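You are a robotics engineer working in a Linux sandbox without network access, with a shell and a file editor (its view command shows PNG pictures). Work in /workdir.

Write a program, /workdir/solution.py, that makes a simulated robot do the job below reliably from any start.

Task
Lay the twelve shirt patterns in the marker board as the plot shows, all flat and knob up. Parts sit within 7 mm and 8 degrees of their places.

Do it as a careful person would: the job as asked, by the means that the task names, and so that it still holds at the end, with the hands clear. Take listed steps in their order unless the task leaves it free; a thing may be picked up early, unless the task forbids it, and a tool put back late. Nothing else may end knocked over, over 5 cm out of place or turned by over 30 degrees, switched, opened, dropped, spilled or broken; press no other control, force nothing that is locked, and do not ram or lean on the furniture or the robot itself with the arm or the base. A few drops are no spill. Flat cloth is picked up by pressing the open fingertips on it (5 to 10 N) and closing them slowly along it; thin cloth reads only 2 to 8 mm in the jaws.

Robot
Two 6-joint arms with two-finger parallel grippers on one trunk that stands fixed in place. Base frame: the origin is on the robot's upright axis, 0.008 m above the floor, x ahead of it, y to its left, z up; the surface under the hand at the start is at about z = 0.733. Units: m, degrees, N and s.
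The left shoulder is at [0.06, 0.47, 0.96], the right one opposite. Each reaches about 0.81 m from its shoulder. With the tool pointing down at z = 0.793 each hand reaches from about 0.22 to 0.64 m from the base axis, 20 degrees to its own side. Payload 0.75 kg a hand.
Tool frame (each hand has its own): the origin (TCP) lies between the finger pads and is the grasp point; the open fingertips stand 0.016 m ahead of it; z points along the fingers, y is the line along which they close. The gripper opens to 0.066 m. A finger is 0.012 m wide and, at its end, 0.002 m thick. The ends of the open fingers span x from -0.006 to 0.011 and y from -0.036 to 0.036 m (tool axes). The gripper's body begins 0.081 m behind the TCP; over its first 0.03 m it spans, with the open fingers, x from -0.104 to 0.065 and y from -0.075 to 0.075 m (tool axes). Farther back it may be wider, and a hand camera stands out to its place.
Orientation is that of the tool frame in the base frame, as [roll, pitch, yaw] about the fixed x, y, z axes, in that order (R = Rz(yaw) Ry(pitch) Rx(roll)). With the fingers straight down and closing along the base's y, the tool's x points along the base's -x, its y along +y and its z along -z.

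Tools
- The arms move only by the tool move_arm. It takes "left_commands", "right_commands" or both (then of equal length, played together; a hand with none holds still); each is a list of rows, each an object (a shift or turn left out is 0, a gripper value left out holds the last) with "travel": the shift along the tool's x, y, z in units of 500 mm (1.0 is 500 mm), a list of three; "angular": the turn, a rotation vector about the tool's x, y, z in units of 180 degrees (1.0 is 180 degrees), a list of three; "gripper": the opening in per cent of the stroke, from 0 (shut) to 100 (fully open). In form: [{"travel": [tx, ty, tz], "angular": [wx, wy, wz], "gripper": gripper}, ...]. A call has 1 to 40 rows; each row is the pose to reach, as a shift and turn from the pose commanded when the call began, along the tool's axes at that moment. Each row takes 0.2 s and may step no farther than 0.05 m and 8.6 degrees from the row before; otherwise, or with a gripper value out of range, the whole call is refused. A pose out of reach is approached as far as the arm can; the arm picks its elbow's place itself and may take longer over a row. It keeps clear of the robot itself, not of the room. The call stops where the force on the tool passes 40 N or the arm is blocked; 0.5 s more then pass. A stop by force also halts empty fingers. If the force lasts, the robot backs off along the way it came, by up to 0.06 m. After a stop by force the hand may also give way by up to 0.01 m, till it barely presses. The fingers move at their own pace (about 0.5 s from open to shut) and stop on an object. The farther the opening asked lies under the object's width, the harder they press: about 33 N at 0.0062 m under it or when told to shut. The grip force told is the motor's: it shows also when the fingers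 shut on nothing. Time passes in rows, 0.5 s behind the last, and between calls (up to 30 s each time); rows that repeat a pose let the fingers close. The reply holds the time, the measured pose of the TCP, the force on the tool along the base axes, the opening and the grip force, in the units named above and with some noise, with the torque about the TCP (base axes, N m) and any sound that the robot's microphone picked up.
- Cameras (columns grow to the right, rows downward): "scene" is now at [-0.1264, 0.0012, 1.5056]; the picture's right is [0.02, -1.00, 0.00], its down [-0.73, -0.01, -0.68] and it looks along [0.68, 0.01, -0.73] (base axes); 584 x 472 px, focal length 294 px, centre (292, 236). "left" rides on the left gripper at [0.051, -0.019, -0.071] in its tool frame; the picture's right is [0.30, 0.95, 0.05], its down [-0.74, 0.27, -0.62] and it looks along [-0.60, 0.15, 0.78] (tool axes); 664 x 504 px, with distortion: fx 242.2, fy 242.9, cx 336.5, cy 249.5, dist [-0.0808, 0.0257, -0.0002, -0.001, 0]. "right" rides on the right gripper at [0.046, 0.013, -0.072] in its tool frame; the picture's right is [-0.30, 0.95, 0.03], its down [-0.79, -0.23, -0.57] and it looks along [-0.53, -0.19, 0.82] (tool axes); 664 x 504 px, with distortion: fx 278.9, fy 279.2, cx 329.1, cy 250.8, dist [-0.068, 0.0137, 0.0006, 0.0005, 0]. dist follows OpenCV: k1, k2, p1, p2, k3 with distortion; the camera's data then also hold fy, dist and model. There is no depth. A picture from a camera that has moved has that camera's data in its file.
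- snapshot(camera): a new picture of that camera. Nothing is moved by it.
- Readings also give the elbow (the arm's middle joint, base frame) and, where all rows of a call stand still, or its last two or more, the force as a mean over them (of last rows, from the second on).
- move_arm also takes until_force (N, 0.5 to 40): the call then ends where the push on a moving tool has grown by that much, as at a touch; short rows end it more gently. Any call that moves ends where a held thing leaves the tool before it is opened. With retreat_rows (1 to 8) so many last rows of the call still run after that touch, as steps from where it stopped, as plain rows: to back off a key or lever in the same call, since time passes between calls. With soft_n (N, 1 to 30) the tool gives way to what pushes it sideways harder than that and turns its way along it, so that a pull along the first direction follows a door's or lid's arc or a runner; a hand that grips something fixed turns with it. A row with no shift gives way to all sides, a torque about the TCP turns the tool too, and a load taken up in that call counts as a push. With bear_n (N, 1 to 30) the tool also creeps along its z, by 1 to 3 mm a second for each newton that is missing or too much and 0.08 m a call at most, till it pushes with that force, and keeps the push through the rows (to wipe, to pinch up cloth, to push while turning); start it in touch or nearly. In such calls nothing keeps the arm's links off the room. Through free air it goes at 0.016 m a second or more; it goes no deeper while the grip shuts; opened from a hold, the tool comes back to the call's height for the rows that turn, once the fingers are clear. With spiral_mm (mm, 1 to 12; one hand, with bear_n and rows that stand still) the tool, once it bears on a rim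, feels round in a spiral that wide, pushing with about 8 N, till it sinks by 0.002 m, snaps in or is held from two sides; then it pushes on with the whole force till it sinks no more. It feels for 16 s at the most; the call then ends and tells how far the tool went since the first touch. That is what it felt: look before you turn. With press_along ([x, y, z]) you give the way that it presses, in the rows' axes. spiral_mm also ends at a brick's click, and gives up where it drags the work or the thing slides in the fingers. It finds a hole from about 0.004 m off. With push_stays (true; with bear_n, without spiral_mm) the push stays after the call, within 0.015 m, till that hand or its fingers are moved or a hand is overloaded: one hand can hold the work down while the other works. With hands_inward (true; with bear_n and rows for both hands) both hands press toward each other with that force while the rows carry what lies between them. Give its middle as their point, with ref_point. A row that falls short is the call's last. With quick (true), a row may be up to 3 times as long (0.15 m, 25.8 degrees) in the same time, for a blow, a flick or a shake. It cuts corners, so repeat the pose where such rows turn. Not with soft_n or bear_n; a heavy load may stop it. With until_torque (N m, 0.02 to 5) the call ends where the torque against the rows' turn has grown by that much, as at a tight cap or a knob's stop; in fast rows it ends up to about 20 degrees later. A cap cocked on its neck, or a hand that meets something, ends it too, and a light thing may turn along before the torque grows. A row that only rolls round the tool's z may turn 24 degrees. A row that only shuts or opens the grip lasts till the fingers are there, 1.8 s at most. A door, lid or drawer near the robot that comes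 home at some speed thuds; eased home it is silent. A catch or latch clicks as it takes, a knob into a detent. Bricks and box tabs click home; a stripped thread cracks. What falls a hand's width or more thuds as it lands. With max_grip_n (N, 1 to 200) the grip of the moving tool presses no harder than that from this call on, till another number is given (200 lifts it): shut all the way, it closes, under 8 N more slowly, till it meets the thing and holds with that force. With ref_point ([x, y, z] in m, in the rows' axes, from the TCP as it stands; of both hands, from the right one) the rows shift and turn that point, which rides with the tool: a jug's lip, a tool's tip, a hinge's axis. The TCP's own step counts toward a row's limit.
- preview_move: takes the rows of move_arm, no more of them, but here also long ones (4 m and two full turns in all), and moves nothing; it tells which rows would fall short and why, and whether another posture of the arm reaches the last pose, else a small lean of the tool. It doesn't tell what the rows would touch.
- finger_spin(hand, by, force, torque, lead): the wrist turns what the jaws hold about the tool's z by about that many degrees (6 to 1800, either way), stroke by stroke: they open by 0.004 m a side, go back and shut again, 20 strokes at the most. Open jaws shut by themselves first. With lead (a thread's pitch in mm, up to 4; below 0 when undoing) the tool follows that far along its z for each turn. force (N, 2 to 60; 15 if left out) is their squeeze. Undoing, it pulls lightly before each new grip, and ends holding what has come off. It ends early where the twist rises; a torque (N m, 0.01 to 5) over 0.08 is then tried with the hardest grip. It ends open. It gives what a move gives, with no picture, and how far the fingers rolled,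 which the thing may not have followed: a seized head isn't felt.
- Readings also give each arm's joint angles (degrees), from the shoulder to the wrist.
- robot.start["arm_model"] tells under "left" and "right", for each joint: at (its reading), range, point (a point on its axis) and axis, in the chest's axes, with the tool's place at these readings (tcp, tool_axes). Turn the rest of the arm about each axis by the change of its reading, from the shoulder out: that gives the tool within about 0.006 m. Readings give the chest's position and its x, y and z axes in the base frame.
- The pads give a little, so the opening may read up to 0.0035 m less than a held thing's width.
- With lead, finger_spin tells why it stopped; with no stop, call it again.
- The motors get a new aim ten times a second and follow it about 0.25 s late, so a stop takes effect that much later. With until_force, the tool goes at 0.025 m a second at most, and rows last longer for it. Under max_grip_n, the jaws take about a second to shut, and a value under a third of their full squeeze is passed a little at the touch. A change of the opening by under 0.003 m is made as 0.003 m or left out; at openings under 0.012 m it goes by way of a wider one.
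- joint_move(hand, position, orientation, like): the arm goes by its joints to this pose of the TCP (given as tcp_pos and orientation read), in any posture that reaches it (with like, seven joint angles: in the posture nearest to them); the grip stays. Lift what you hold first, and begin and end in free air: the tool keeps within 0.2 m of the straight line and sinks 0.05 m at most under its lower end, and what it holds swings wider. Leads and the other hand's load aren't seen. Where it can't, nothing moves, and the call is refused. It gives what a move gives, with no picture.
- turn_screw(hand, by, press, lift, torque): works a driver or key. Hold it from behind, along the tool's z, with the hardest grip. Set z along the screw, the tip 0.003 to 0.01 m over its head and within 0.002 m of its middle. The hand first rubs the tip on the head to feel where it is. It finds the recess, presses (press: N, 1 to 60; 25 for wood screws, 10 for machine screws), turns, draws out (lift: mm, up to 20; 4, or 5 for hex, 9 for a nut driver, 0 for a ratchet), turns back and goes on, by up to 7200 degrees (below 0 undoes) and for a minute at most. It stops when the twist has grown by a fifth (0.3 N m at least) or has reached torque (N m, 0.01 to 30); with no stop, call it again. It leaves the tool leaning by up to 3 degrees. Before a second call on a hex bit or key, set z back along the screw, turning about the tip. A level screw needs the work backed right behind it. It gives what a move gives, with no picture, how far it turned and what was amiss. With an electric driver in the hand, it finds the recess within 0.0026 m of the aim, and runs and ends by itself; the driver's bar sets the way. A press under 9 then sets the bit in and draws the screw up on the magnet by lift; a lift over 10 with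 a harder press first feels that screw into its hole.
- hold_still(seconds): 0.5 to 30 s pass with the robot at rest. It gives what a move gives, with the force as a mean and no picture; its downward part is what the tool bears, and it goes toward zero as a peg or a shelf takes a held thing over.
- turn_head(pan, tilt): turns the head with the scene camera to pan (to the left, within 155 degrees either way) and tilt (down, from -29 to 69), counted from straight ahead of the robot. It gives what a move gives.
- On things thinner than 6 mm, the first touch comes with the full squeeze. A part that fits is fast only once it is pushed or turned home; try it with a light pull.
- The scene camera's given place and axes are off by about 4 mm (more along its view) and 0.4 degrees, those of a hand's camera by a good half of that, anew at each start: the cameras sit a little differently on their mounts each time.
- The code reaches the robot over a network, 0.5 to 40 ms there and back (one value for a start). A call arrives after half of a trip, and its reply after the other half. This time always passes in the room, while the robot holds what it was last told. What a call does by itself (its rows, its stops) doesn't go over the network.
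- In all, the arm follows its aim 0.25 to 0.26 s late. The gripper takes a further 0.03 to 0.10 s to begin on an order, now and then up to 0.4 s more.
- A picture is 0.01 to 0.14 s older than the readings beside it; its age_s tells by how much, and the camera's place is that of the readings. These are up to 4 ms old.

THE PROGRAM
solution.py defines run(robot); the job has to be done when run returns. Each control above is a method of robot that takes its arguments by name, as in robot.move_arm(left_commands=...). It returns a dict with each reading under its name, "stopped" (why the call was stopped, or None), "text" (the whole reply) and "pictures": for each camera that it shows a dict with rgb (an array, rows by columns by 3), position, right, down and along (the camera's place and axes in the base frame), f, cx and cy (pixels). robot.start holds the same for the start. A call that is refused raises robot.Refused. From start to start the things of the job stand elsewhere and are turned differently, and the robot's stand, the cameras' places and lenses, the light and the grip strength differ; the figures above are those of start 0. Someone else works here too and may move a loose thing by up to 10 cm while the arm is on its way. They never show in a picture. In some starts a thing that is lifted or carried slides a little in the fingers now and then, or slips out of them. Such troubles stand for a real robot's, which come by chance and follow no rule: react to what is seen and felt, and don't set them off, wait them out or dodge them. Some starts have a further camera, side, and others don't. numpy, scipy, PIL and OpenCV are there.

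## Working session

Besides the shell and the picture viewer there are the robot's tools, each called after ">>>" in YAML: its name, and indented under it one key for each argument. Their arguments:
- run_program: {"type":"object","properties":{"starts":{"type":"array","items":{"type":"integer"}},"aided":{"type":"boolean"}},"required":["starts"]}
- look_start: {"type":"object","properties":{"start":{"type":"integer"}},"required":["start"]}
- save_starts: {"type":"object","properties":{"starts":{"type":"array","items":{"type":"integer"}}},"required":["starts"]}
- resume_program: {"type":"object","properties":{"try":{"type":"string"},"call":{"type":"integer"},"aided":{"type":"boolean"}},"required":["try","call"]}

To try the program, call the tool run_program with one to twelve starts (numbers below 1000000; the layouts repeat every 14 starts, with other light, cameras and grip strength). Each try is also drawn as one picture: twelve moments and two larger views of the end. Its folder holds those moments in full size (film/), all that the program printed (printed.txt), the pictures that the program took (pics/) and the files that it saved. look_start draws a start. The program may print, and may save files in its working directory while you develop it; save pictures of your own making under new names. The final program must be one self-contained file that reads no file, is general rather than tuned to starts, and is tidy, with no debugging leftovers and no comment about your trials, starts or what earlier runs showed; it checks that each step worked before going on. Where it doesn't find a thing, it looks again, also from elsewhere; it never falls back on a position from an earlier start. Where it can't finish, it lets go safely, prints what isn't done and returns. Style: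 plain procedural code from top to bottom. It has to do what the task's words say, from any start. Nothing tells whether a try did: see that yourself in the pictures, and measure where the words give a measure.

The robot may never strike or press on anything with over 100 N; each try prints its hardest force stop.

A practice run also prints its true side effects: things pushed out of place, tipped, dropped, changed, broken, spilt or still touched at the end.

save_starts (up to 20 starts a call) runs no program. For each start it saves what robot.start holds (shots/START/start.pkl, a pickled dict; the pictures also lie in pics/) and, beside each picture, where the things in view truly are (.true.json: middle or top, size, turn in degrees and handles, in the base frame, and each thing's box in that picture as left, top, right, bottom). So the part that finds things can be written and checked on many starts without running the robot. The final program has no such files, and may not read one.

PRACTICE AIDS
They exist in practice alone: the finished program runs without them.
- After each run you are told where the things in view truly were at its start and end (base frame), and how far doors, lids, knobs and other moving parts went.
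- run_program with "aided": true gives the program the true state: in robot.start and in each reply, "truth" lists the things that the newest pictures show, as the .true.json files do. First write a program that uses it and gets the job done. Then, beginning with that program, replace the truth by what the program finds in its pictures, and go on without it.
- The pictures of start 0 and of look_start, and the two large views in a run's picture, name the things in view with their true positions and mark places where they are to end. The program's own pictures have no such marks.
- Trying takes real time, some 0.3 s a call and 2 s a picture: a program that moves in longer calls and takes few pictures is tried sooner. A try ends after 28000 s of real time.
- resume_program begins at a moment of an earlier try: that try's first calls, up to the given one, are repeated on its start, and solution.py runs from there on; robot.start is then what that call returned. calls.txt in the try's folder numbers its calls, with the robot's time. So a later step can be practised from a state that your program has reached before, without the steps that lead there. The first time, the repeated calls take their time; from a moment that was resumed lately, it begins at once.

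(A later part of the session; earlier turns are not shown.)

```bash
cd /workdir && cat src/d_fit.py src/e_find.py
```

```text
# ---------------------------------------------------------------- fitting outlines to pictures

WHITE = {}  # camera: the table's colour in its pictures
RING = KNOB_RADIUS * turned(np.arange(18) * 20 * DEG)[:, :2, 0]
KNOB = np.vstack([at_height(RING, PLATE), at_height(RING, KNOB_TOP)])


def project(shot, points):
    """The pixels of points in the camera's frame."""
    k1, k2, p1, p2 = shot.get('dist', np.zeros(4))[:4]
    x, y = np.moveaxis(points[..., :2] / np.maximum(points[..., 2:], MM), -1, 0)
    r2 = np.minimum(x * x + y * y, 4)
    radial = 1 + k1 * r2 + k2 * r2 * r2
    u = shot['f'] * (x * radial + 2 * p1 * x * y + p2 * (r2 + 2 * x * x))
    v = shot.get('fy', shot['f']) * (y * radial + 2 * p2 * x * y + p1 * (r2 + 2 * y * y))
    return np.stack([u + shot['cx'] - 0.5, v + shot['cy'] - 0.5], -1).clip(-9000, 9000)


def sample(image, pixels):
    """The image's values at a table of pixels; zero outside of it."""
    return cv2.remap(image, pixels.astype(np.float32), None, cv2.INTER_LINEAR)


def has_colour(rgb, colour):
    hue, saturation, value = np.moveaxis(cv2.cvtColor(rgb, cv2.COLOR_RGB2HSV), -1, 0)
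    first, last, palest, deepest, darkest, brightest = COLOURS[colour]
    return (((hue - first) % 360 <= last - first) & (palest <= saturation) & (saturation <= deepest)
            & (darkest * GREY < value) & (value < brightest * GREY))


def seen_at(shot, points):
    """What the picture shows at a table of points in the room, and which of them are in view."""
    seen = apply(np.linalg.inv(camera_pose(shot)), points)
    pixels = project(shot, seen)
    return sample(shot['rgb'], pixels), (sample(shot['open'], pixels) > 0.99) & (seen[..., 2] > 0.02)


def finger_sections(width, sign):
    return np.array([[(x, sign * (width / 2 + y), z) for x, y in ((x0, y0), (x1, y0), (x1, y1), (x0, y1))]
                     for z, x0, x1, y0, y1 in FINGER])


def blot(mask, pixels, margin, hull=True):
    polygon = pixels.reshape(-1, 2).round().astype(np.int32)
    polygon = cv2.convexHull(polygon) if hull else polygon
    cv2.fillPoly(mask, [polygon], 0)
    cv2.polylines(mask, [polygon], True, 0, 2 * margin)


def open_view(shot, width):
    """Marks what the fingers don't hide at that opening."""
    mask = np.pad(np.ones(np.subtract(shot['rgb'].shape[:2], 10), np.float32), 5)
    for sign in (1, -1) if shot['camera'] in ARM else ():
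        pixels = project(shot, apply(body_to_camera(shot, shot['camera']), finger_sections(width, sign)))
        for index in range(len(FINGER) - 1):
            blot(mask, pixels[index:index + 2], 5 if index else 3)
    return mask


def take_picture(robot, camera):
    shot = dict(robot.snapshot(camera=camera)['pictures'][camera], camera=camera)
    shot['rgb'] = np.asarray(shot['rgb'], np.float32)
    arm = ARM.get(camera, {})
    if arm:
        arm['angles'] = inverse(camera, picture_pose(shot) @ np.linalg.inv(arm['mount']))
        keep = np.exp(-0.01 - length(arm['angles'] - arm['last_look']) / 0.7)
        loosen(camera + ' stray', np.sqrt(1 - keep ** 2) * np.array(FIRST_DOUBT[camera + ' stray']), keep)
        arm.update(last_look=arm['angles'], shot=shot)
    shot['open'] = open_view(shot, arm.get('width'))
    if camera not in WHITE:
        rgb, in_view = seen_at(shot, at_height(table_grid(0.01), table()))
        rgb = rgb[in_view]
        WHITE[camera] = np.median(rgb[rgb.min(1) >= np.percentile(rgb.min(1), 40)], 0)
    shot['rgb'] = shot['rgb'] * (GREY / WHITE[camera])
    return shot


def clear_views(shot, name):
    """Marks where no finger, knob or pattern is in the way: of that body's faces, and of its knob."""
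    masks = np.stack([shot['open'], shot['open']])
    if name in ARM:
        return np.ones_like(masks)
    to_camera = np.linalg.inv(camera_pose(shot))
    for other in (FOUND | {name}) & set(KIND):
        view = to_camera @ body_pose(other)
        for mask in masks[:1 if other == name else 2] if view[2, 3] > 0.04 else ():
            blot(mask, project(shot, apply(view, size() * KNOB)), 3)
            if name == 'board' or (other in HELD and other != name):
                rim = along(OUTLINE[other], 4 * MM)[0]
                for z in 0, PLATE:
                    blot(mask, project(shot, apply(view, size() * at_height(rim, z))), 4, hull=False)
    return masks


def visible_rims(shot, name, view):
    """A body's outlines as seen from the camera, with the body to their left. Each is a tuple: points, their
    directions, the height of the side face that shows beside them, points of the face within, and its colour."""
    eye = np.linalg.inv(view)[:3, 3]
    if name in ARM:
        rims = []
        for sign in 1, -1:
            corners = finger_sections(ARM[name]['width'], sign)[:2].reshape(-1, 3)
            pixels = project(shot, apply(view, corners)).astype(np.float32)
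            points, ways = along(corners[cv2.convexHull(pixels, clockwise=True, returnPoints=False)[:, 0]], MM)
            tip = points[:, 2] > FINGER[1, 0] + MM
            rims.append((points[tip], ways[tip], np.zeros(tip.sum()), (points + corners[4:].mean(0)) / 2, 'finger'))
        return rims
    if name == 'board':
        outer, middle = SQUARE * (BOARD_HALF + FRAME_WIDTH), SQUARE * (BOARD_HALF + 0.6 * FRAME_WIDTH)
        faces = [(SQUARE * BOARD_HALF, WALL_TOP, 0, 0.85 * SQUARE * BOARD_HALF, 'floor'),
                 (outer, FRAME_TOP, FRAME_TOP, middle, 'wood')]
    else:
        within = OUTLINE[name] * np.maximum(0.7, 1 - 16 * MM / np.ptp(OUTLINE[name], axis=0))
        faces = [(OUTLINE[name], PLATE, PLATE, within, KIND[name])]
        if name in SMALL and length(eye) < 0.19:
            faces.append((RING, KNOB_TOP - 0.5 * MM, 0, 0.6 * RING, 'brass'))
    rims = []
    for corners, z, side, within, colour in faces:
        points, ways = along(at_height(corners, z), np.clip(np.ptp(corners, axis=0).sum() / 70, MM, 3 * MM))
        to_eye = eye - points
        facing = np.sum(to_eye * np.cross(ways, [0, 0, 1]), 1)
        steepest = 0.15 if colour == 'brass' else 0.6
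        good = (to_eye[:, 2] > 0.25 * length(to_eye)) & ((side > 0) | (facing < steepest * to_eye[:, 2]))
        if colour == 'wood':  # a ruler covers the frame's near side, and a label the middle of the far one
            good &= (np.abs(points[:, 0]) > 0.08) & (points[:, 1] > -BOARD_HALF[1])
        rims.append((points[good], ways[good], side * (facing[good] > 0),
                     along(at_height(within, z), 2 * MM)[0], colour))
    return rims


def telling(rgb, colour):
    """The channels in which the edges of that colour show best."""
    red, _, blue = np.split(rgb, 3, -1)
    if colour == 'brass':
        return 200 * np.clip((red - blue) / (red + blue + 20), 0, 0.6)
    return 1.5 * red if colour == 'floor' else rgb


def find_edges(shot, pixels, normals, side_width, reach, colour, spots):
    """Looks along each normal for the end of the face: how far off it is, or nan. Shadows make a face's colour
    vary, so it is taken from the nearest of some spots on it. A lit side looks like the face: an edge with
    another hue beyond it is more likely the side's lower one."""
    steps = np.arange(-np.ceil(reach) - 6, np.ceil(reach + side_width.max()) + 4.1, 0.5)
    profiles = telling(sample(shot['rgb'], pixels[:, None] + steps[:, None] * normals[:, None]), colour)
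    nearness = (100 + length(pixels[:, None] - spots) ** 2) ** -3.0
    face = telling(nearness @ sample(shot['rgb'], spots[None])[0] / nearness.sum(1)[:, None], colour)[:, None]
    brightness = np.sum(profiles * face, -1) / (length(face) + 1e-3)
    tint = np.maximum(length(profiles) ** 2 - brightness ** 2, 0)
    unlike = ((brightness - length(face)) / (0.2 * length(face) + 18)) ** 2 + tint / (0.1 * length(face) + 9) ** 2
    face_within = np.exp(-np.roll(unlike, 5, 1) - 0.3 * np.roll(unlike, 9, 1).clip(0, 4))
    hue_beyond = np.roll(np.exp(-tint / (0.14 * brightness + 3) ** 2), -4, 1)
    slope = 2 * length(ndimage.gaussian_filter1d(profiles, 1.3, axis=1, order=1))
    before, after = np.roll(slope, 1, 1), np.roll(slope, -1, 1)
    strength = (slope >= before) * (slope > after) * (slope > 4) * face_within * slope / (slope + 15)
    peaks = steps + 0.25 * (before - after) / np.minimum(before + after - 2 * slope, -1e-6)
    wide = (side_width[:, None] > 3) & (colour != 'wood')
    offsets = np.hstack([peaks, peaks - side_width[:, None]])
    scores = np.hstack([strength * (1 - 0.7 * wide * (1 - hue_beyond)), strength * wide * (1 - 0.7 * hue_beyond)])
    scores *= (np.abs(offsets) <= reach) * np.exp(-0.5 * (offsets / reach) ** 2)
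    best = np.arange(len(pixels)), scores.argmax(1)
    return np.where(scores[best] > 0.04, offsets[best], np.nan)


def measure(shot, name, state, masks, reach):
    """How far the picture's edges lie outside a body's expected outline, in pixels, and how the outline moves
    with the state. Without a reach, looks as far as the estimate is uncertain."""
    views = body_to_camera(shot, name, state + np.vstack([0 * state, 1e-6 * np.eye(len(state))]))
    view, change = views[0], (views[1:, :3] - views[0, :3]).reshape(-1, 12) / 1e-6
    offsets, jacobians, reaches = [np.zeros(0)], [np.zeros((0, len(state)))], [0]
    for points, ways, sides, within, colour in visible_rims(shot, name, view):
        everything = project(shot, apply(view, np.vstack([points, within])))
        clear, clear_within = np.split(sample(masks[int(colour == 'brass')], everything[None])[0] > 0.99, [len(points)])
        spots = everything[None, len(points):]
        spots = spots[has_colour(sample(shot['rgb'], spots), colour) & clear_within]
        there = len(spots) > 0.2 * clear_within.sum()
        if clear.sum() < 5 or clear_within.sum() < 3 or (name == 'board' and not there):
            continue
        points, ways, sides = points[clear], ways[clear], sides[clear]
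        seen = apply(view, points)
        pixels = project(shot, seen)
        flow = (project(shot, seen[:, None] + 1e-5 * np.eye(3)) - pixels[:, None]) / 1e-5
        normals = np.einsum('na,nab->nb', ways @ view[:3, :3].T, flow)[:, ::-1] * [-1, 1]
        normals /= length(normals)[:, None]
        pull = np.einsum('nab,nb->na', flow, normals)
        jacobian = (pull[:, :, None] * at_height(points, 1)[:, None]).reshape(-1, 12) @ change.T
        side_width = np.abs(pull @ view[:3, 2]) * sides
        jacobian[:, BLOCK['edge bias']] = np.minimum(side_width[:, None], [0, 1, 4, 0]) + [1, 0, 0, colour == 'brass']
        pixels += normals * (jacobian * state)[:, BLOCK['edge bias']].sum(1, keepdims=True)
        spread = np.sqrt(np.sum(jacobian @ COVARIANCE * jacobian, 1)).mean()
        if colour == 'wood' and (reach or 3 * spread + 2) > 8:  # from afar, the ruler on the frame would mislead
            continue
        reaches.append(reach or np.clip(3 * spread + 2, 4, 50))
        offsets.append(find_edges(shot, pixels, normals, side_width, reaches[-1], colour, spots) if there
                       else np.full(len(points), np.nan))
        jacobians.append(jacobian)
        TRACE.append((name, points, pixels, normals, offsets[-1], side_width, pull @ view[:3, :3], ways))  # DEV
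    return np.concatenate(offsets), np.vstack(jacobians), max(reaches)


def fit(shot, name, needed=0.6):
    """Corrects the estimate by a body's outline if that share of it lies on edges, near where it was expected.
    Returns the share (0 if it doesn't fit), or None if the body is out of view."""
    masks = clear_views(shot, name)
    restart('edge bias', [0, 0, 0, 0.9], FIRST_DOUBT['edge bias'])
    step, reach, fine_rounds = np.zeros_like(MEAN), None, 0
    while fine_rounds < 2:
        TRACE.clear()  # DEV
        offsets, jacobian, reach = measure(shot, name, MEAN + step, masks, reach)
        hit = np.isfinite(offsets)
        if len(offsets) < (15 if name in HELD else 30):
            return None
        active = np.flatnonzero(np.abs(jacobian).max(0) > 1e-4)
        jacobian, prior = jacobian[hit][:, active], COVARIANCE[np.ix_(active, active)]
        misses = offsets[hit]
        wanted = misses + jacobian @ step[active]
        for width in reach * np.array([0.6, 0.4, 0.25, 0.2]):
            weights = 30 / max(len(misses), 30) / (0.6 * width) ** 2 / (1 + (misses / width) ** 2) ** 2
            information = jacobian.T * weights @ jacobian
            damping = np.linalg.inv(np.eye(len(active)) + information @ prior)
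            force = damping @ (jacobian.T * weights @ wanted)
            step = COVARIANCE[:, active] @ force
            misses = wanted - jacobian @ step[active]
        fine_rounds += reach <= 4
        reach = max(3, 0.6 * reach)
    share = np.sum(np.abs(misses) < 1.3) / len(offsets)
    FITS.append((name, share, force @ prior @ force, len(offsets), list(TRACE), step[BLOCK['edge bias']]))  # DEV
    if share < needed or force @ prior @ force > 40:
        return 0
    MEAN[:] += step
    COVARIANCE[:] -= COVARIANCE[:, active] @ damping @ information @ COVARIANCE[active]
    COVARIANCE[:] = (COVARIANCE + COVARIANCE.T) / 2
    return share
TRACE, FITS = [], []  # DEV


# ---------------------------------------------------------------- finding things

CARD = {}    # the pose of the plot's middle on its card, and half its width and height
PLACES = {}  # pattern: its pose in the board's nominal drawing


def blobs(mask):
    """The outlines of a mask's patches, the largest first."""
    mask = cv2.morphologyEx(mask.astype(np.uint8), cv2.MORPH_OPEN, np.ones((3, 3)))
    return sorted(cv2.findContours(mask, cv2.RETR_EXTERNAL, cv2.CHAIN_APPROX_NONE)[0], key=cv2.contourArea)[::-1]


def edge_field(rgb):
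    """Edge strength from 0 to 1 as complex numbers, at twice the angle of the edge."""
    gradient = (ndimage.gaussian_filter(rgb, (1.2, 1.2, 0), order=(0, 1, 0))
                + 1j * ndimage.gaussian_filter(rgb, (1.2, 1.2, 0), order=(1, 0, 0)))
    return -np.sum(gradient ** 2, -1) / (np.sum(np.abs(gradient) ** 2, -1) + 4 ** 2)


def best_match(field, name, spots, yaws, knob_shift=(0, 0), bonus=0):
    """Where in a plan view of one pixel per nominal mm the pattern lies best: score, knob's pixel and yaw."""
    def agreement(points, ways):
        columns, rows = np.moveaxis((spots[:, None] + points).round().astype(int), -1, 0)
        values = field[rows.clip(0, field.shape[0] - 1), columns.clip(0, field.shape[1] - 1)]
        return (values @ (ways @ [1, -1j]) ** 2).real / len(points)

    spots = spots.reshape(-1, 2)
    ring, ring_ways = along(RING / MM, 9)
    points, ways = along(OUTLINE[name] / MM, np.ptp(OUTLINE[name], axis=0).sum() / MM / 40)
    scores = np.array([agreement(points @ turn.T, ways @ turn.T) for turn in turned(yaws)[:, :2, :2]])
    scores = 0.8 * scores + 0.2 * agreement(ring + knob_shift, ring_ways) + bonus
    yaw, spot = np.unravel_index(scores.argmax(), scores.shape)
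    return scores.max(), spots[spot], yaws[yaw]


def find_board(shot):
    points = table_grid(2 * MM)
    rgb, in_view = seen_at(shot, at_height(points, table() + WALL_TOP))
    for blob in blobs(has_colour(rgb, 'floor') & in_view)[:3]:
        centre, sides, angle = cv2.minAreaRect(blob)
        if np.allclose(np.sort(sides) * MM, np.sort(BOARD_HALF), rtol=0.2):
            yaw = ((angle + 45) % 90 - 135) * DEG
            set_pose('board', turned(yaw, [*(points[0, 0] + 2 * MM * np.array(centre)), table()]), doubt(12, 3))
            if fit(shot, 'board', 0.5):
                return True
    return False


def match_near(shot, name, patch):
    """The pattern's best pose with its knob close to a patch of points, and how well it matches there."""
    eye, step = camera_pose(shot)[:3, 3], MM * size()
    ground = ground_under(patch.mean(0))
    patch = onto_level(eye, patch, ground + (0.7 * KNOB_TOP if KIND[name] == 'yoke' else PLATE))
    middle = patch.mean(0)
    window = middle + step * grid(np.arange(-135, 136), np.arange(-135, 136))
    rgb, in_view = seen_at(shot, at_height(window, ground + PLATE))
    field = edge_field(rgb) * in_view
    knob_shift = (onto_level(eye, np.r_[middle, ground + KNOB_TOP * size()], ground + PLATE) - middle) / step
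    hull = cv2.convexHull(np.float32((patch - window[0, 0]) / step))
    spots = np.array([(x, y) for x in range(87, 184, 2) for y in range(87, 184, 2)
                      if cv2.pointPolygonTest(hull, (x, y), True) > -10])
    brass = sample(cv2.blur(np.float32(has_colour(rgb, 'brass')), (9, 9)), (spots + knob_shift)[None])[0]
    _, spot, yaw = best_match(field, name, spots, np.arange(0, 360, 3) * DEG, knob_shift, 0.2 * brass)
    span = np.arange(-2, 2.1, 0.5)
    score, spot, yaw = best_match(field, name, spot + grid(span, span), yaw + span * DEG, knob_shift)
    return score, turned(yaw, [*(window[0, 0] + spot * step), ground])


def find_pattern(shot, name):
    """Seeks a pattern anywhere in the picture: by its colour, or by its knob if it is as white as the table."""
    points, level, eye = table_grid(2 * MM), table() + PLATE, camera_pose(shot)[:3, 3]
    if 'plan' not in shot:
        shot['plan'] = seen_at(shot, at_height(points, level))
    rgb, in_view = shot['plan']
    by_knob = KIND[name] == 'yoke'
    mask = has_colour(rgb, 'brass' if by_knob else KIND[name]) & in_view
    mask = (mask & (length(points - eye[:2]) < 1.7 * (eye[2] - level))).astype(np.uint8)
    for other in FOUND - {name}:
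        if by_knob or KIND[other] == KIND[name]:
            rim = onto_level(eye, apply(body_pose(other), size() * at_height(OUTLINE[other], PLATE)), level)
            blot(mask, (rim - points[0, 0]) / (2 * MM), 1, hull=False)
    area = 180 if by_knob else cv2.contourArea(np.float32(OUTLINE[name] / MM))
    matches = [match_near(shot, name, at_height(points[0, 0] + 2 * MM * blob[:, 0], level))
               for blob in blobs(mask) if (0.08 if by_knob else 0.2) < 4 * cv2.contourArea(blob) / area < 2.5]
    score, pose = max(matches, key=lambda match: match[0], default=(0, None))
    FINDS.append((name, score, pose))  # DEV
    FOUND.discard(name)
    if score > 0.48:
        set_pose(name, pose, doubt(3, 5))
        if fit(shot, name, 0.72):
            FOUND.add(name)
    return name in FOUND
FINDS = []  # DEV


def onto_level(eye, points, z):
    """Where the rays from the eye through the points meet that height."""
    return eye[:2] + (points - eye)[..., :2] * (z - eye[2]) / (points - eye)[..., 2:]


def in_board(points):
    """Points of the room in the board's nominal drawing."""
    board = body_pose('board')
    return (points[..., :2] - board[:2, 3]) @ board[:2, :2] / size()


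def ground_under(point):
    return table() + FLOOR * size() * np.all(np.abs(in_board(point)) < BOARD_HALF, -1)


def lying_flat(pose):
    return turned(yaw_of(pose), [*pose[:2, 3], ground_under(pose[:3, 3])])


def find_plot(shot):
    """Points in line with the plot's corners, counter-clockwise from its lower left, or None."""
    wall = np.roll(at_height(grid(np.arange(0.6, -0.6, -MM), np.arange(0.55, 1.2, MM)), 0.8), 1, -1)
    rgb, in_view = seen_at(shot, wall)
    for blob in blobs((np.ptp(rgb, axis=-1) > 0.22 * rgb.max(-1)) & in_view)[:4]:
        within = cv2.fillPoly(np.zeros(in_view.shape, np.uint8), [blob], 1) > 0
        hull = cv2.convexHull(blob)
        corners = cv2.approxPolyDP(hull, 0.04 * cv2.arcLength(hull, True), True)[:, 0]
        shares = [has_colour(rgb[within][None], kind).mean() for kind in ('back', 'sleeve', 'left front')]
        if len(corners) != 4 or min(shares) < 0.05:
            continue
        corners = np.roll(corners, -corners.sum(1).argmin(), 0)
        lines = []
        for start, end in zip(corners, np.roll(corners, -1, 0)):
            outward = (end - start)[::-1] * [1, -1]
            band = start + grid(np.linspace(-0.03, 0.04, 81), np.linspace(0.05, 0.95, 40)) @ [outward, end - start]
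            whiter = ndimage.gaussian_filter1d(sample(rgb.min(-1), band), 3, order=1)
            dx, dy, x, y = cv2.fitLine(band[np.arange(40), whiter.argmax(1)], cv2.DIST_L1, 0, 0.01, 0.001).ravel()
            lines.append(np.cross([x, y, 1], [dx, dy, 0]))
        crossings = np.cross(np.roll(lines, 1, 0), lines)
        return wall[0, 0] + crossings[:, :2] / crossings[:, 2:] @ [[0, -MM, 0], [0, 0, MM]]
    return None


def find_card(shot):
    """Finds how the plot stands: it has the board's shape, and its lower edge is just above the table."""
    corners = find_plot(shot)
    if corners is None:
        return False
    camera = camera_pose(shot)
    rays = apply(np.linalg.inv(camera), corners)
    _, turn, shift = cv2.solvePnP(at_height(SQUARE * BOARD_HALF, 0), rays[:, :2] / rays[:, 2:], np.eye(3), None)
    pose = frame(turn=turn_of(camera)) @ frame(shift.ravel(), turn.ravel())
    scale = (table() + 0.012 - camera[2, 3]) / (pose @ [0, -BOARD_HALF[1], 0, 1])[2]
    CARD.update(pose=frame(camera[:3, 3] + scale * pose[:3, 3], turn_of(pose)), half=scale * BOARD_HALF)
    return True


def read_plot(shot):
    """Each pattern's place as a pose in the board's nominal drawing, or None if the picture doesn't show them all."""
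    corners = find_plot(shot)
    if corners is None:
        return None
    half = (BOARD_HALF / MM + 5).round()
    sheet = grid(np.arange(-half[0], half[0] + 1), np.arange(-half[1], half[1] + 1))
    warp = cv2.getPerspectiveTransform(np.float32(SQUARE * BOARD_HALF / MM), np.float32(corners[:, 1:]))
    points = np.roll(at_height(cv2.perspectiveTransform(sheet, warp), corners[0, 0]), 1, -1)
    rgb = seen_at(shot, points)[0]
    PLOTS.append(rgb)  # DEV
    field, free, places = edge_field(rgb), np.ones(sheet.shape[:2], np.uint8), {}
    for name in KIND:
        spots = 2 * np.argwhere(free[::2, ::2])[:, ::-1]
        _, spot, yaw = best_match(field, name, spots, np.arange(4) * 90 * DEG)
        span = np.arange(-2, 2.1, 0.25)
        score, spot, yaw = best_match(field, name, spot + grid(span, span), np.array([yaw]))
        FINDS.append((name, score, spot))  # DEV
        if score < 0.5:
            return None
        places[name] = turned(yaw, [*((spot - half) * MM), FLOOR])
        blot(free, apply(places[name], at_height(OUTLINE[name], 0))[:, :2] / MM + half, 1, hull=False)
    return places
PLOTS = []  # DEV
```

```bash
cd /workdir && cat src/f_plan.py src/g_move.py
```

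```text
# ---------------------------------------------------------------- planning

DECK = np.array([0.175, 0.6, 0.85])  # how far the robot's own deck extends ahead, sideways and up
PAD = np.array([2.5, 0, 9]) * MM     # the point between the fingers that goes onto a knob's axis
GRIPPER = MM * np.array([(x, sign * y, z) for sign in (-1, 0, 1) for x, y, z in (
    (-104, 35, -90), (-110, 35, -140), (-30, 75, -81), (30, 75, -81), (68, 30, -63), (80, 35, -110))])
FINGER_BACKS = np.array([(x, y, 0.003) for x in (-0.005, 0.009) for y in (-0.018, 0.018)])
YAWS = np.arange(24) * 15 * DEG
LEANS = np.array([-42, -36, -29, -20, -10, 0, 12, 22, 30, 36, 41]) * DEG
REGRIP_COST = 4


def pointing(yaw, lean, point):
    """The tool pose that has that point of the tool at the origin, and leans toward the yaw from straight down."""
    return turned(yaw) @ frame(turn=np.multiply.outer(np.pi - lean, [0, 1, 0])) @ frame(-np.asarray(point))


def grasps():
    """Tool poses on a knob in its pattern's frame, by lean and yaw. The fingertips stay just above the plate."""
    poses = pointing(YAWS, LEANS[:, None], PAD)
    tips = apply(poses, np.array([(x, 0, FINGER[0, 0]) for x in FINGER[0, 1:3]]))
    poses[..., 2, 3] += PLATE * size() + 3 * MM - tips[..., 2].min(-1)
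    return poses


def room(points):
    """How far points are from the robot's deck and from the card with the plot."""
    distance = (np.abs(points) - DECK).max(-1)
    if CARD:
        x, y, z = np.moveaxis(apply(np.linalg.inv(CARD['pose']), points), -1, 0)
        wide, high = CARD['half']
        outside = [-0.02 - wide - x, x - 2 * wide, y - 1.4 * high, z - 0.01, -0.15 - z]
        distance = np.minimum(distance, np.max(outside, 0))
    return distance


def strain(hand, poses, name=None):
    """How awkward tool poses are: about 1 near a joint's limit or an obstacle, and steeply more beyond."""
    offsets = MEAN[BLOCK[hand + ' offset']]
    _, shoulder, elbow, twist, wrist, roll = np.moveaxis(inverse(hand, poses) - offsets, -1, 0) / DEG
    body = apply(poses, GRIPPER)
    beneath = table() + FRAME_TOP * np.all(np.abs(in_board(body)) < BOARD_HALF + 0.05, -1)
    margins = [(67.5 - shoulder) / 3, (elbow - 33) / 6, (160 - elbow) / 6, (110 - np.abs(twist)) / 10,
               (wrist - 14) / 5, (120 - wrist) / 4, (168 - np.abs(roll)) / 6, (room(body).min(-1) - 0.005) / 0.01]
    crowding = 0
    for other in FOUND - {name}:
        knob = body_pose(other)[:3, 3]
        beneath = np.maximum(beneath, (knob[2] + KNOB_TOP) * (length(body[..., :2] - knob[:2]) < 0.05))
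        crowding += 2 * np.exp(-(length(apply(poses, FINGER_BACKS)[..., :2] - knob[:2]).min(-1) / 0.011) ** 2)
    margins = np.array(margins + [((body[..., 2] - beneath).min(-1) - 0.01) / 0.006])
    return crowding + np.where(margins > 0, np.exp(-np.abs(margins)), 1 - 30 * margins).sum(0)


def clearance_map(corner, extent, spacing, free, taken):
    """A function that tells how far points lie within the free outlines and outside the taken ones."""
    mask = np.zeros(np.round(np.divide(extent, spacing)).astype(int)[::-1], np.uint8)
    for value, outlines in (1, free), (0, taken):
        for outline in outlines:
            cv2.fillPoly(mask, [np.int32(16 * (outline[:, :2] - corner) / spacing)], value, shift=4)
    distance = spacing * (cv2.distanceTransform(mask, cv2.DIST_L2, 5) - cv2.distanceTransform(1 - mask, cv2.DIST_L2, 5))
    return lambda points: ndimage.map_coordinates(distance.T, np.moveaxis(points[..., :2] - corner, -1, 0) / spacing,
                                                  order=0, mode='nearest')


def footprint(name, pose=None):
    return apply(body_pose(name) if pose is None else pose, size() * at_height(OUTLINE[name], 0))


def free_ground(name):
    """Tells how far points are from the board's frame and brackets and from the other patterns. The table may
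    end right before the board, so only the strip in line with the board counts."""
    inner, outer = SQUARE * BOARD_HALF, SQUARE * (BOARD_HALF + FRAME_WIDTH + [0, 0.03])
    areas = [SQUARE * (0.45, BOARD_HALF[1] + 0.03)] + [[inner[k - 1], outer[k - 1], outer[k], inner[k]] for k in range(4)]
    strip, *bars = apply(body_pose('board'), size() * at_height(np.array(areas), 0))
    return clearance_map((0.1, -0.8), (0.8, 1.6), MM, [strip], bars + [footprint(other) for other in FOUND - {name}])


def resting_spots(name):
    """Spots in and beside the board where the pattern can be put down for a new grip, and at which yaws."""
    points = grid(np.arange(0.27, 0.55, 0.025), np.arange(-0.33, 0.34, 0.03)).reshape(-1, 2)
    spots = frame(np.c_[points, ground_under(points)])
    rim = size() * at_height(np.vstack([OUTLINE[name], along(OUTLINE[name], 0.012)[0], 0.5 * OUTLINE[name]]), 0)
    rims = apply(spots[:, None] @ turned(YAWS), rim)
    free = (free_ground(name)(rims).min(-1) > 0.012) & (room(rims).min(-1) > 0.02)
    return spots[free.any(1)], free[free.any(1)]


def blindness(name, hand):
    """By lean and yaw, a cost that grows as the fingers hide more of the held pattern's outline."""
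    shot, rim = ARM[hand]['shot'], size() * at_height(along(OUTLINE[name], 2 * MM)[0], PLATE)
    pixels = project(shot, apply(np.linalg.inv(grasps() @ ARM[hand]['mount']), rim))
    in_view = sample(open_view(shot, 2 * KNOB_RADIUS), np.vstack(pixels)).mean(1)
    return (0.22 / (in_view.reshape(len(LEANS), -1) + 0.05)) ** 2


def grasp_costs(name, poses):
    """The cost of each grasp on the pattern at those poses, by hand, lean and yaw. A forward lean costs most:
    it brings the camera down, to where it sees the outlines poorly."""
    tools = poses[..., None, None, :, :] @ grasps()
    leaning = np.where(LEANS > 0, 1.2, 0.5) * (LEANS / (30 * DEG)) ** 2
    return np.stack([strain(hand, tools, name) + leaning[:, None] + blindness(name, hand) for hand in ARM], -3)


def from_board(place):
    """A pose in the board's nominal drawing as a pose in the room."""
    return body_pose('board') @ turned(yaw_of(place), size() * place[:3, 3])


def plan_move(name, failed):
    """The hand and grasp for the pattern's next move, and where to put it down if one grasp can't take it
    to its place. Grasps near those that failed count as awkward."""
    at_start, at_place = grasp_costs(name, np.array([body_pose(name), from_board(PLACES[name])]))
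    for hand, tool in failed:
        apart = length(apply(body_pose(name) @ grasps(), GRIPPER) - apply(tool, GRIPPER)).mean(-1)
        at_start[list(ARM).index(hand)] += 2 * np.exp(-(apart / 0.05) ** 2)
    if KIND[name] == 'cuff':  # the same either way round
        at_place = np.minimum(at_place, np.roll(at_place, len(YAWS) // 2, -1))
    onward = at_place
    spots, free = resting_spots(name)
    if (at_start + at_place).min() > REGRIP_COST and len(spots):
        unturned = grasp_costs(name, spots)
        at_rest = np.stack([np.roll(unturned, -k, -1) for k in range(len(YAWS))], 1)
        at_rest[~free] = np.inf
        for _ in range(2):
            by_rest = at_rest + REGRIP_COST + (at_rest + onward).min((2, 3, 4), keepdims=True)
            onward = np.minimum(at_place, by_rest.min((0, 1)))
    choice = np.unravel_index((at_start + onward).argmin(), onward.shape)
    rest = None
    if onward[choice] < at_place[choice]:
        spot, yaw = np.unravel_index(by_rest[(..., *choice)].argmin(), free.shape)
        rest = spots[spot] @ turned(YAWS[yaw])
    note('plan', name, list(ARM)[choice[0]], round(LEANS[choice[1]] / DEG), choice[2] * 15, at_start[choice], onward[choice], None if rest is None else rest[:2, 3])  # DEV
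    return list(ARM)[choice[0]], grasps()[choice[1:]], rest


def packing(name):
    """Two poses close to the pattern's place: where it has most room to come down between the walls and the
    patterns that are there, and where it then leaves most room for those still to come."""
    laid = [other for other in FOUND - {name} if np.all(np.abs(in_board(body_pose(other)[:3, 3])) < BOARD_HALF)]
    area = -BOARD_HALF - 0.015, 2 * BOARD_HALF + 0.03, 0.2 * MM
    present = clearance_map(*area, [SQUARE * BOARD_HALF], [in_board(footprint(other)) for other in laid])
    coming = clearance_map(*area, [SQUARE], [apply(PLACES[other], at_height(OUTLINE[other], 0))
                                             for other in set(KIND) - {name, *laid}])
    shifts = grid(np.arange(-4.5, 4.6, 0.3), np.arange(-4.5, 4.6, 0.3)) * MM
    shifts = at_height(shifts[length(shifts) < 4.3 * MM], 0)
    poses = (frame(shifts) @ PLACES[name] @ turned(np.arange(-2, 2.1, 0.5)[:, None] * DEG)).reshape(-1, 4, 4)
    rim = at_height(np.vstack([OUTLINE[name], along(OUTLINE[name], 2 * MM)[0]]), 0)
    rims = apply(poses, rim)
    gaps = present(rims).min(1) / MM
    astray = length(rims - apply(PLACES[name], rim)).max(1) / MM
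    askew = np.abs(wrapped(yaw_of(poses) - yaw_of(PLACES[name]))) / DEG
    entry = np.argmax(np.minimum(gaps, 4) - 0.1 * astray - 0.2 * askew
                      - 0.02 * np.exp(-present(rims) / (2 * MM)).sum(1))
    in_the_way = np.exp(-coming(rims).clip(0, 0.03) / (3 * MM)).sum(1)
    way = length(rims - rims[entry]).max(1) / MM
    final = np.argmin(in_the_way + 0.1 * way + 2 * askew
                      + 1000 * np.maximum(0.5 - gaps, 0) + 100 * np.maximum(astray - 2.5, 0))
    note('pack', gaps[entry], (poses[entry] - PLACES[name])[:2, 3] / MM, (poses[final] - PLACES[name])[:2, 3] / MM, askew[[entry, final]])  # DEV
    return poses[entry], poses[final]


def route(hand, start, goal):
    """Tool poses from start to goal, on the curve and with the way round that strain the arm least."""
    share = np.linspace(0, 1, 25)
    unturned = turned(-heading(start)) @ frame(-start[:3, 3]) @ start
    tilting = unturned @ frame(turn=np.outer(share, turn_of(unturned.T @ turned(-heading(goal)) @ goal)))
    straight = start[:3, 3] + np.outer(share, goal[:3, 3] - start[:3, 3])
    inward = np.outer(4 * share * (1 - share), ([0.42, 0.25 * SIDES[hand], 0] - straight[12]) * [1, 1, 0])
    swing, name, routes = wrapped(heading(goal) - heading(start)), next(iter(HELD), None), []
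    for turn in swing, swing - np.copysign(2 * np.pi, swing):
        for bulge in 0, 0.5, 1, 1.5:
            for progress in share, share ** 2, 1 - (1 - share) ** 2:
                poses = turned(heading(start) + turn * progress, straight + bulge * inward) @ tilting
                cost = strain(hand, poses, name).mean() + 0.03 * abs(turn) + 0.1 * bulge
                cost += 100 * (np.abs(np.diff(inverse(hand, poses), axis=0)).max() > np.pi)  # past a joint's end
                if name:
                    cost += np.exp(-room(footprint(name, poses @ in_hand(name))).min(1) / 0.008).mean()
                routes.append((cost, poses))
    note('route', min(r[0] for r in routes), quiet=min(r[0] for r in routes) < 1)  # DEV
    return min(routes, key=lambda candidate: candidate[0])[1][1:]


def heading(tool):
    """The yaw of a tool that points downward."""
    return np.arctan2(-tool[0, 1], tool[1, 1])


def in_hand(name):
    return np.linalg.inv(tool_pose(HELD[name][0])) @ body_pose(name)


# ---------------------------------------------------------------- moving

SAG = np.array([0, 0.147, 0.14, 0.4, 0.4, 0]) * DEG           # how far the soft joints yield to 1 N m
STICTION = np.array([0.15, 0.1, 0.15, 0.2, 0.2, 0.2]) * DEG   # how far short they stop, without load
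TRAVEL_HEIGHT = 0.075                                         # of the TCP above the table, at least
WIDE, AROUND_KNOB, OFF_KNOB, SHUT = 100, 38, 28, 0            # openings in per cent


def between(start, goal, shift, turn):
    """Poses in even steps from start to goal, none longer than that shift and turn."""
    change = np.linalg.inv(start) @ goal
    count = int(max(length(change[:3, 3]) / shift, length(turn_of(change)) / turn)) + 1
    share = np.arange(1, count + 1)[:, None] / count
    return list(start @ frame(share * change[:3, 3], share * turn_of(change)))


def play(robot, hand, commands, opening=None):
    """Sends commanded poses as rows. Returns whether the arm got through them."""
    arm = ARM[hand]
    for first in range(0, len(commands), 40):
        batch = commands[first:first + 40]
        rows = [{'travel': (change[:3, 3] / 0.5).tolist(), 'angular': (turn_of(change) / np.pi).tolist()}
                for change in np.linalg.inv(arm['command']) @ batch]
        if opening is not None:
            rows[0]['gripper'] = opening
        try:
            reply = robot.move_arm(**{hand + '_commands': rows})
        except robot.Refused as refusal:
            print('A move of the %s arm was refused: %s' % (hand, refusal))
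            return False
        note_readings(reply)
        arm['command'] = batch[-1]
        if reply['stopped'] or any('out of reach' in key for key in reply):
            note('STOP', reply['stopped'] or [reply[k].split(': ')[1][:22] for k in reply if 'reach' in k][0])  # DEV
            arm.update(command=forward(hand, arm['angles'] + lag(hand, arm['angles'], 0)), adrift=True)
            return False
    return True


def jump(robot, hand, pose):
    """Goes to a pose as the arm reads it; from then on the commanded pose is known exactly."""
    orientation = Rotation.from_matrix(pose[:3, :3]).as_euler('xyz', degrees=True)
    posture = np.insert(inverse(hand, pose) / DEG, 2, 0)
    try:
        note_readings(robot.joint_move(hand=hand, position=pose[:3, 3].tolist(), orientation=orientation.tolist(),
                                       like=posture.tolist()))
        ARM[hand].update(command=pose, adrift=False)
    except robot.Refused as refusal:
        print('The %s arm could not be set anew: %s' % (hand, refusal))


def lag(hand, angles, ways):
    """How far the command has to lie beyond those angles for joints that reach them moving those ways."""
    torque = gravity_torque(hand, angles)
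    bias, friction = ARM[hand]['extra_lag']
    return bias - SAG * torque + ways * (STICTION + 0.1 * DEG * np.abs(torque) + friction)


def drive(robot, hand, poses, opening=None, free=True):
    """Takes the tool through true poses. In free air, what the joints miss at the end is allowed for next time."""
    arm = ARM[hand]
    angles, commands = arm['angles'], [arm['command']]
    for pose in poses:
        true_angles = inverse(hand, pose @ np.linalg.inv(block_frame(hand + ' stray', MEAN)))
        before, angles = angles, true_angles - joint_error(hand, true_angles - joint_error(hand, true_angles))
        ways = np.clip((angles - before) / (0.05 * DEG), -1, 1)
        commands += between(commands[-1], forward(hand, angles + lag(hand, angles, ways)), 0.04, 8 * DEG)
    done = play(robot, hand, commands[1:] + commands[-1:], opening)
    note('miss', (angles - arm['angles']) / DEG, (angles - before) / DEG, len(poses), free, quiet=True)  # DEV
    if done and free:
        miss = np.clip(angles - arm['angles'], -0.5 * DEG, 0.5 * DEG)
        arm['extra_lag'] = np.clip(arm['extra_lag'] + 0.2 * miss * [np.abs(ways), ways], -0.8 * DEG, 0.8 * DEG)
    return done


def move(robot, hand, goal, opening=None, free=True):
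    return drive(robot, hand, between(tool_pose(hand), goal, 0.012, 5 * DEG), opening, free)


def settle(robot, hand, goal, points, tolerance, free=True):
    """Moves until those points of the tool are that close to where the goal has them; asks less with each try."""
    for attempt in range(12 if free else 4):
        error = length(apply(goal, points) - apply(tool_pose(hand), points)).max()
        if error < tolerance * (1 + 0.08 * attempt):
            note('settled', attempt, error / MM, quiet=True)  # DEV
            return True
        if not move(robot, hand, goal, free=free):
            break
    note('unsettled', error / MM, free)  # DEV
    return False


def set_opening(robot, hand, opening):
    play(robot, hand, [ARM[hand]['command']] * 3, opening)


def clear_above(pose):
    return raised(pose, max(0, table() + TRAVEL_HEIGHT - pose[2, 3]))


def travel(robot, hand, goal, opening=None):
    """Rises clear of the knobs and goes to the goal, or to above it if it lies lower."""
    if tool_pose(hand)[2, 3] < table() + TRAVEL_HEIGHT - 0.005:
        move(robot, hand, clear_above(tool_pose(hand)))
    if ARM[hand]['adrift']:
        jump(robot, hand, raised(forward(hand, ARM[hand]['angles']), 0.02))
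    return drive(robot, hand, route(hand, clear_above(tool_pose(hand)), clear_above(goal)), opening)


def parking_pose(hand):
    return frame((0.3, 0.55 * SIDES[hand], 1.05)) @ pointing(0, 0, (0, 0, 0))


def park(robot, hand):
    if length(tool_pose(hand)[:3, 3] - parking_pose(hand)[:3, 3]) > 0.06:
        travel(robot, hand, parking_pose(hand))


def make_way(robot, hand):
    """Parks the other arm."""
    park(robot, 'right' if hand == 'left' else 'left')
```

```bash
cd /workdir && cat src/h_job.py src/z_dev.py
```

```text
# ---------------------------------------------------------------- looking

def follow(shot, name):
    """Fits a pattern where it was, or in a wider range if it fits better there. Returns as fit does."""
    share = fit(shot, name)
    if share is None or share > 0.9:
        return share
    covariance = COVARIANCE.copy()
    loosen(name, slack(2, 8, 2.5, 4) if name in HELD else doubt(3, 4))
    better = fit(shot, name, max(0.72, share + 0.1))
    if not better:
        COVARIANCE[:] = covariance
    return better or share


def look(robot, hand, unsure=None):
    """Takes a picture and corrects the estimate by it. Its "seen" tells for each pattern how well it fitted."""
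    shot = take_picture(robot, hand)
    for name in FOUND:
        loosen(name, slack(0.5, 0.7, 0.3, 0.8) if name in HELD else doubt(0.15, 0.2))
    shot['seen'] = {'board': fit(shot, 'board', 0.7)}
    for name in sorted(FOUND - {unsure}, key=lambda name: (name not in HELD, list(KIND).index(name))):
        shot['seen'][name] = follow(shot, name)
    return shot


def look_at(robot, hand, point, distance, yaw=0, unsure=None):
    """Looks down on a point of the table from about that far, with the hand at about that yaw."""
    poses = frame([*point, table()]) @ pointing(YAWS, LEANS[:, None], (0.02 - 0.3 * distance, 0, distance))
    cost = 3 * strain(hand, poses) + (LEANS[:, None] / (25 * DEG)) ** 2 + wrapped(YAWS - yaw) ** 2
    make_way(robot, hand)
    travel(robot, hand, poses[np.unravel_index(cost.argmin(), cost.shape)], WIDE)
    return look(robot, hand, unsure)


def overview(robot):
    """A picture from the head that shows the board and the plot, or None."""
    for pan, tilt in (0, 47), (12, 52), (-12, 42):
        robot.turn_head(pan=pan, tilt=tilt)
        shot = take_picture(robot, 'scene')
        if find_board(shot) and find_card(shot):
            return shot
    return None


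def calibrate(robot, hand):
    """Finds how the camera sits from the fingertips, and the arm's errors from views of the board."""
    board, fingers, views = body_pose('board')[:2, 3], False, 0
    for yaw, distance in (-30, 0.2), (30, 0.17), (70, 0.12), (-90, 0.17), (-140, 0.12), (-45, 0.09), (0, 0.22), (-60, 0.15):
        shot = look_at(robot, hand, board, distance, yaw * SIDES[hand] * DEG)
        fingers = fit(shot, hand, 0.7) or fingers
        views += bool(shot['seen']['board'])
        if fingers and views >= 6:
            break
    return bool(fingers) and views >= 4


def study_plot(robot, hand, margin):
    """Reads the places from where the hand's camera sees the plot largest, with that margin to the fingers."""
    spots = [CARD['pose'][:3, 3] + (x, y, z) for x in np.arange(-0.45, -0.16, 0.04)
             for y in np.arange(-0.15, 0.16, 0.05) for z in np.arange(0, 0.25, 0.05)]
    poses = frame(spots)[:, None, None] @ pointing(np.arange(-40, 41, 10) * DEG, np.c_[0:71:7] * DEG, (0, 0, 0))
    poses = poses[strain(hand, poses) < 0.3]
    rim = apply(CARD['pose'], at_height(along(SQUARE * (CARD['half'] + margin), 0.03)[0], 0))
    shot = take_picture(robot, hand)
    pixels = project(shot, apply(np.linalg.inv(poses @ ARM[hand]['mount']), rim))
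    extent = np.ptp(pixels, axis=1).min(1) * (sample(shot['open'], pixels).min(1) > 0.99)
    if extent.max() > 0:
        make_way(robot, hand)
        travel(robot, hand, poses[extent.argmax()], WIDE)
        PLACES.update(read_plot(look(robot, hand)) or {})
    return bool(PLACES)


def search(robot, names, near=None):
    """Looks over the table until those patterns are found, beginning near a point. Returns whether they are."""
    spots = [(x, y * sign) for sign in (1, -1)
             for x, y in ((0.3, 0.15), (0.3, 0.45), (0.5, 0.55), (0.48, 0.25), (0.66, 0.45), (0.62, 0.15))]
    views = [(spot, 0.2) for spot in spots] + [(spot, 0.12) for spot in spots]
    if near is not None:
        views = [(near, 0.13), (near, 0.22)] + sorted(views, key=lambda view: length(view[0] - near))
    for index, (spot, distance) in enumerate(views):
        if FOUND >= set(names):
            break
        hand = 'left' if spot[1] > 0 else 'right'
        shot = look_at(robot, hand, spot, distance, -SIDES[hand] * (index % 2) * 40 * DEG)
        for name in KIND:
            if name not in FOUND:
                find_pattern(shot, name)
    return FOUND >= set(names)


# ---------------------------------------------------------------- picking and laying

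def holding(hand):
    return 0.6 < ARM[hand]['width'] / (2 * KNOB_RADIUS * size()) < 1.35


def let_go(robot, name):
    """Opens the fingers off the knob, draws them straight up, and looks whether the pattern lies flat."""
    hand, pose = HELD[name][0], body_pose(name)
    del HELD[name]
    set_pose(name, lying_flat(pose), doubt(1.5, 2, 2, 5))
    set_opening(robot, hand, OFF_KNOB)
    for rise, opening in (0.022, None), (0.035, WIDE):
        move(robot, hand, raised(tool_pose(hand), rise), opening)
        shot = look(robot, hand)
    rim, flat = footprint(name), lying_flat(body_pose(name))
    note('flat', name, (rim[:, 2].min() - flat[2, 3]) / MM, (rim[:, 2].max() - flat[2, 3]) / MM, free_ground(name)(rim).min() / MM, shot['seen'][name])  # DEV
    if rim[:, 2].max() > flat[2, 3] + 2.5 * MM and free_ground(name)(along(rim, MM)[0]).min() < 1.5 * MM:
        ASLANT.add(name)
    else:
        ASLANT.discard(name)
        set_pose(name, flat, doubt(1.5, 2))
        if follow(shot, name) == 0:
            FOUND.discard(name)


def pick(robot, name, hand, grasp):
    """Takes the pattern by its knob. Returns False if it isn't where the plan had it, or didn't come along."""
    planned = footprint(name)
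    make_way(robot, hand)
    if not (travel(robot, hand, body_pose(name) @ grasp @ frame((-0.015, 0, -0.08)), WIDE)
            and find_pattern(look(robot, hand, unsure=name), name)):
        return False
    if KIND[name] == 'cuff' and length(footprint(name) - planned).min() > 0.03:
        set_pose(name, body_pose(name) @ turned(np.pi), doubt(1, 2))
    if length(footprint(name) - planned).max() > 0.015:
        return False
    for height, tolerance in (0.022, 2 * MM), (0, MM):
        expected = body_pose(name)
        if not (move(robot, hand, raised(expected @ grasp, height + MM), AROUND_KNOB)
                and settle(robot, hand, raised(expected @ grasp, height), PAD[None], tolerance)):
            return False
        if look(robot, hand)['seen'][name] == 0 or length((body_pose(name) - expected)[:3, 3]) > 5 * MM:
            return False
    check('pregrip', name)  # DEV
    set_opening(robot, hand, SHUT)
    note('grip', ARM[hand]['width'] / MM)  # DEV
    if not holding(hand):
        set_opening(robot, hand, AROUND_KNOB)
        return False
    note_grip(name, hand)
    move(robot, hand, clear_above(tool_pose(hand)))
    return still_held(robot, name)


def still_held(robot, name):
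    """Looks how the pattern sits in the fingers, if it does."""
    hand = HELD[name][0]
    seen = holding(hand) and look(robot, hand)['seen'][name] != 0
    check('held', name)  # DEV
    return seen


def bring(robot, name, pose, tolerance, free=True):
    """Settles the held pattern at a pose."""
    grip = in_hand(name)
    return settle(robot, HELD[name][0], pose @ np.linalg.inv(grip), footprint(name, grip), tolerance, free)


def carry(robot, name, pose):
    """Takes the held pattern to above a pose, in a second go if the arm is stopped."""
    hand = HELD[name][0]
    return any(holding(hand) and travel(robot, hand, pose @ np.linalg.inv(in_hand(name))) for _ in range(2))


def put_down(robot, name, pose):
    """Sets the held pattern down on free ground, or where it is if the arm can't get there."""
    if not carry(robot, name, pose):
        pose = body_pose(name)
    for height, tolerance in (8 * MM, 3 * MM), (0, 1.5 * MM):
        if still_held(robot, name) or holding(HELD[name][0]):
            bring(robot, name, raised(lying_flat(pose), height), tolerance, free=height > 0)


def lay(robot, name):
    """Lowers the held pattern at its place and slides it up to its neighbours. Returns whether it got there."""
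    hand = HELD[name][0]
    if KIND[name] == 'cuff':
        either = PLACES[name] @ turned(np.array([0, np.pi]))
        tools = np.array([from_board(place) for place in either]) @ np.linalg.inv(in_hand(name))
        PLACES[name] = either[strain(hand, tools, name).argmin()]
    if not carry(robot, name, from_board(PLACES[name])):
        return False
    for height, tolerance in (24 * MM, 2 * MM), (9 * MM, 1.2 * MM), (7.5 * MM, 0.9 * MM):
        if not still_held(robot, name):
            return False
        entry, final = packing(name)
        if not bring(robot, name, raised(from_board(entry), height), tolerance):
            return False
    move(robot, hand, raised(from_board(entry), 0.7 * MM) @ np.linalg.inv(in_hand(name)), free=False)
    still_held(robot, name)
    bring(robot, name, raised(from_board(entry), 0.7 * MM), 1.5 * MM, free=False)
    bring(robot, name, raised(from_board(final), 0.5 * MM), 0.8 * MM, free=False)
    for other in FOUND - {name}:
        loosen(other, doubt(0.7, 1))
    still_held(robot, name)
    return True


def in_place(name):
    if name not in FOUND:
        return False
    error = np.linalg.inv(from_board(PLACES[name])) @ body_pose(name)
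    turn = wrapped(2 * yaw_of(error)) / 2 if KIND[name] == 'cuff' else yaw_of(error)
    return length(error[:2, 3]) < 5.3 * MM and abs(turn) < 5 * DEG and name not in ASLANT


def handle(robot, name):
    """Moves one pattern to its place, with as many grips as that takes."""
    failed = []
    for _ in range(8):
        if in_place(name) or not search(robot, [name], body_pose(name)[:2, 3]):
            return
        hand, grasp, rest = plan_move(name, failed)
        origin = body_pose(name)
        if not (pick(robot, name, hand, grasp) and (rest is not None or lay(robot, name))):
            note('FAILED', name, name in FOUND, name in HELD, holding(hand))  # DEV
            failed.append((hand, origin @ grasp))
            rest = origin
        if name in HELD:
            if rest is not None:
                put_down(robot, name, rest)
            let_go(robot, name)
            check('laid' if rest is None else 'put', name)  # DEV


def inspect(robot):
    """Looks at the board from several sides. A pattern that doesn't show where it should be counts as lost."""
    unseen = set(FOUND)
    for hand, yaw in ('left', -30), ('left', -140), ('left', 50), ('right', 30), ('right', 140), ('right', -50):
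        shot = look_at(robot, hand, body_pose('board')[:2, 3], 0.13, yaw * DEG)
        unseen -= {name for name, share in shot['seen'].items() if share}
        if not any(in_place(name) for name in unseen):
            break
    note('inspected', *unseen)  # DEV
    FOUND.difference_update(unseen)


def run(robot):
    load_arms(robot.start)
    for hand in ARM:
        jump(robot, hand, parking_pose(hand))
    scene = overview(robot)
    if scene is None:
        print('Not done: the marker board and the plot were not found.')
        return
    if not (calibrate(robot, 'right') and calibrate(robot, 'left')):
        print('Not done: the hands could not be calibrated on the board.')
        return
    find_card(scene)
    if not any(study_plot(robot, hand, margin) for margin in (0.025, 0.045, 0.015) for hand in ARM):
        print('Not done: the plot could not be read.')
        return
    for name in KIND:
        find_pattern(scene, name)
    note('missing', *(set(KIND) - FOUND))  # DEV
    search(robot, KIND)
    order = sorted(KIND, key=lambda name: -apply(PLACES[name], at_height(OUTLINE[name], 0)).mean(0) @ [0.8, 1, 0])
    for _ in range(3):
        for name in order:
            handle(robot, name)
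        inspect(robot)
        left = [name for name in order if not in_place(name)]
        if not left:
            break
    for hand in ARM:
        park(robot, hand)
    print('Not done: %s not in place.' % ', '.join(left) if left else 'All twelve patterns lie flat in their places.')


# ---- development wrapper
import pickle, time, traceback
EVENTS = []
DEV = {'call': 0, 'truth': None}
np.set_printoptions(precision=2, suppress=True, linewidth=220)
def fmt(a):
    return '%.2f' % a if isinstance(a, (float, np.floating)) else '[' + ' '.join('%.2f' % v for v in a.ravel()) + ']' if isinstance(a, np.ndarray) else str(a)
def flush():
    if FITS or FINDS:
        EVENTS.append(('fits', DEV['call'], [(f[0], f[1], f[2], f[3], [(t[0], None, t[2].astype('f4'), None, t[4].astype('f4')) for t in f[4]], f[5]) for f in FITS], list(FINDS), snapshot_state(False)))
        FITS.clear(); FINDS.clear()
def snapshot_state(cov=True):
    return dict(MEAN=MEAN.copy(), COV=COVARIANCE.copy() if cov else None, FOUND=set(FOUND), HELD=dict(HELD), WHITE=dict(WHITE), PLACES=dict(PLACES), CARD=dict(CARD), ARM={h: {k: v for k, v in a.items() if k != 'shot'} for h, a in ARM.items()})
def note(*a, quiet=False):
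    EVENTS.append(('note', DEV['call'], a, quiet))
def check(tag, name):
    EVENTS.append(('check', DEV['call'], tag, name, snapshot_state(False), DEV['truth']))
class Logged:
    def __init__(s, r): s.r = r; s.start = r.start; s.Refused = r.Refused
    def __getattr__(s, m):
        def call(**kw):
            flush(); DEV['call'] += 1
            st = snapshot_state() if m == 'snapshot' else None
            r = getattr(s.r, m)(**kw)
            d = {k: v for k, v in r.items() if k != 'pictures'}
            d['pictures'] = {c: {k: v for k, v in p.items() if k != 'rgb'} for c, p in r.get('pictures', {}).items()}
            if m == 'snapshot': DEV['truth'] = r.get('truth')
            EVENTS.append(('call', DEV['call'], m, kw, d, st))
            return r
        return call
real_run = run
def run(robot):
    t0 = time.process_time()
    EVENTS.append(('start', 0, {k: v for k, v in robot.start.items() if k != 'pictures'}))
    r = Logged(robot)
    try:
        real_run(r)
    except Exception:
        print(traceback.format_exc()[-900:])
    r.snapshot(camera='scene'); check('end', None)
    print('calls', DEV['call'], 'cpu %.0f' % (time.process_time() - t0), '; '.join([' '.join(map(fmt, (e[1], *e[2]))).replace('True', 'T').replace('False', 'F') for e in EVENTS if e[0] == 'note' and e[2][0].isupper()][:12]))
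    pickle.dump(EVENTS, open('log.pkl', 'wb'))
```

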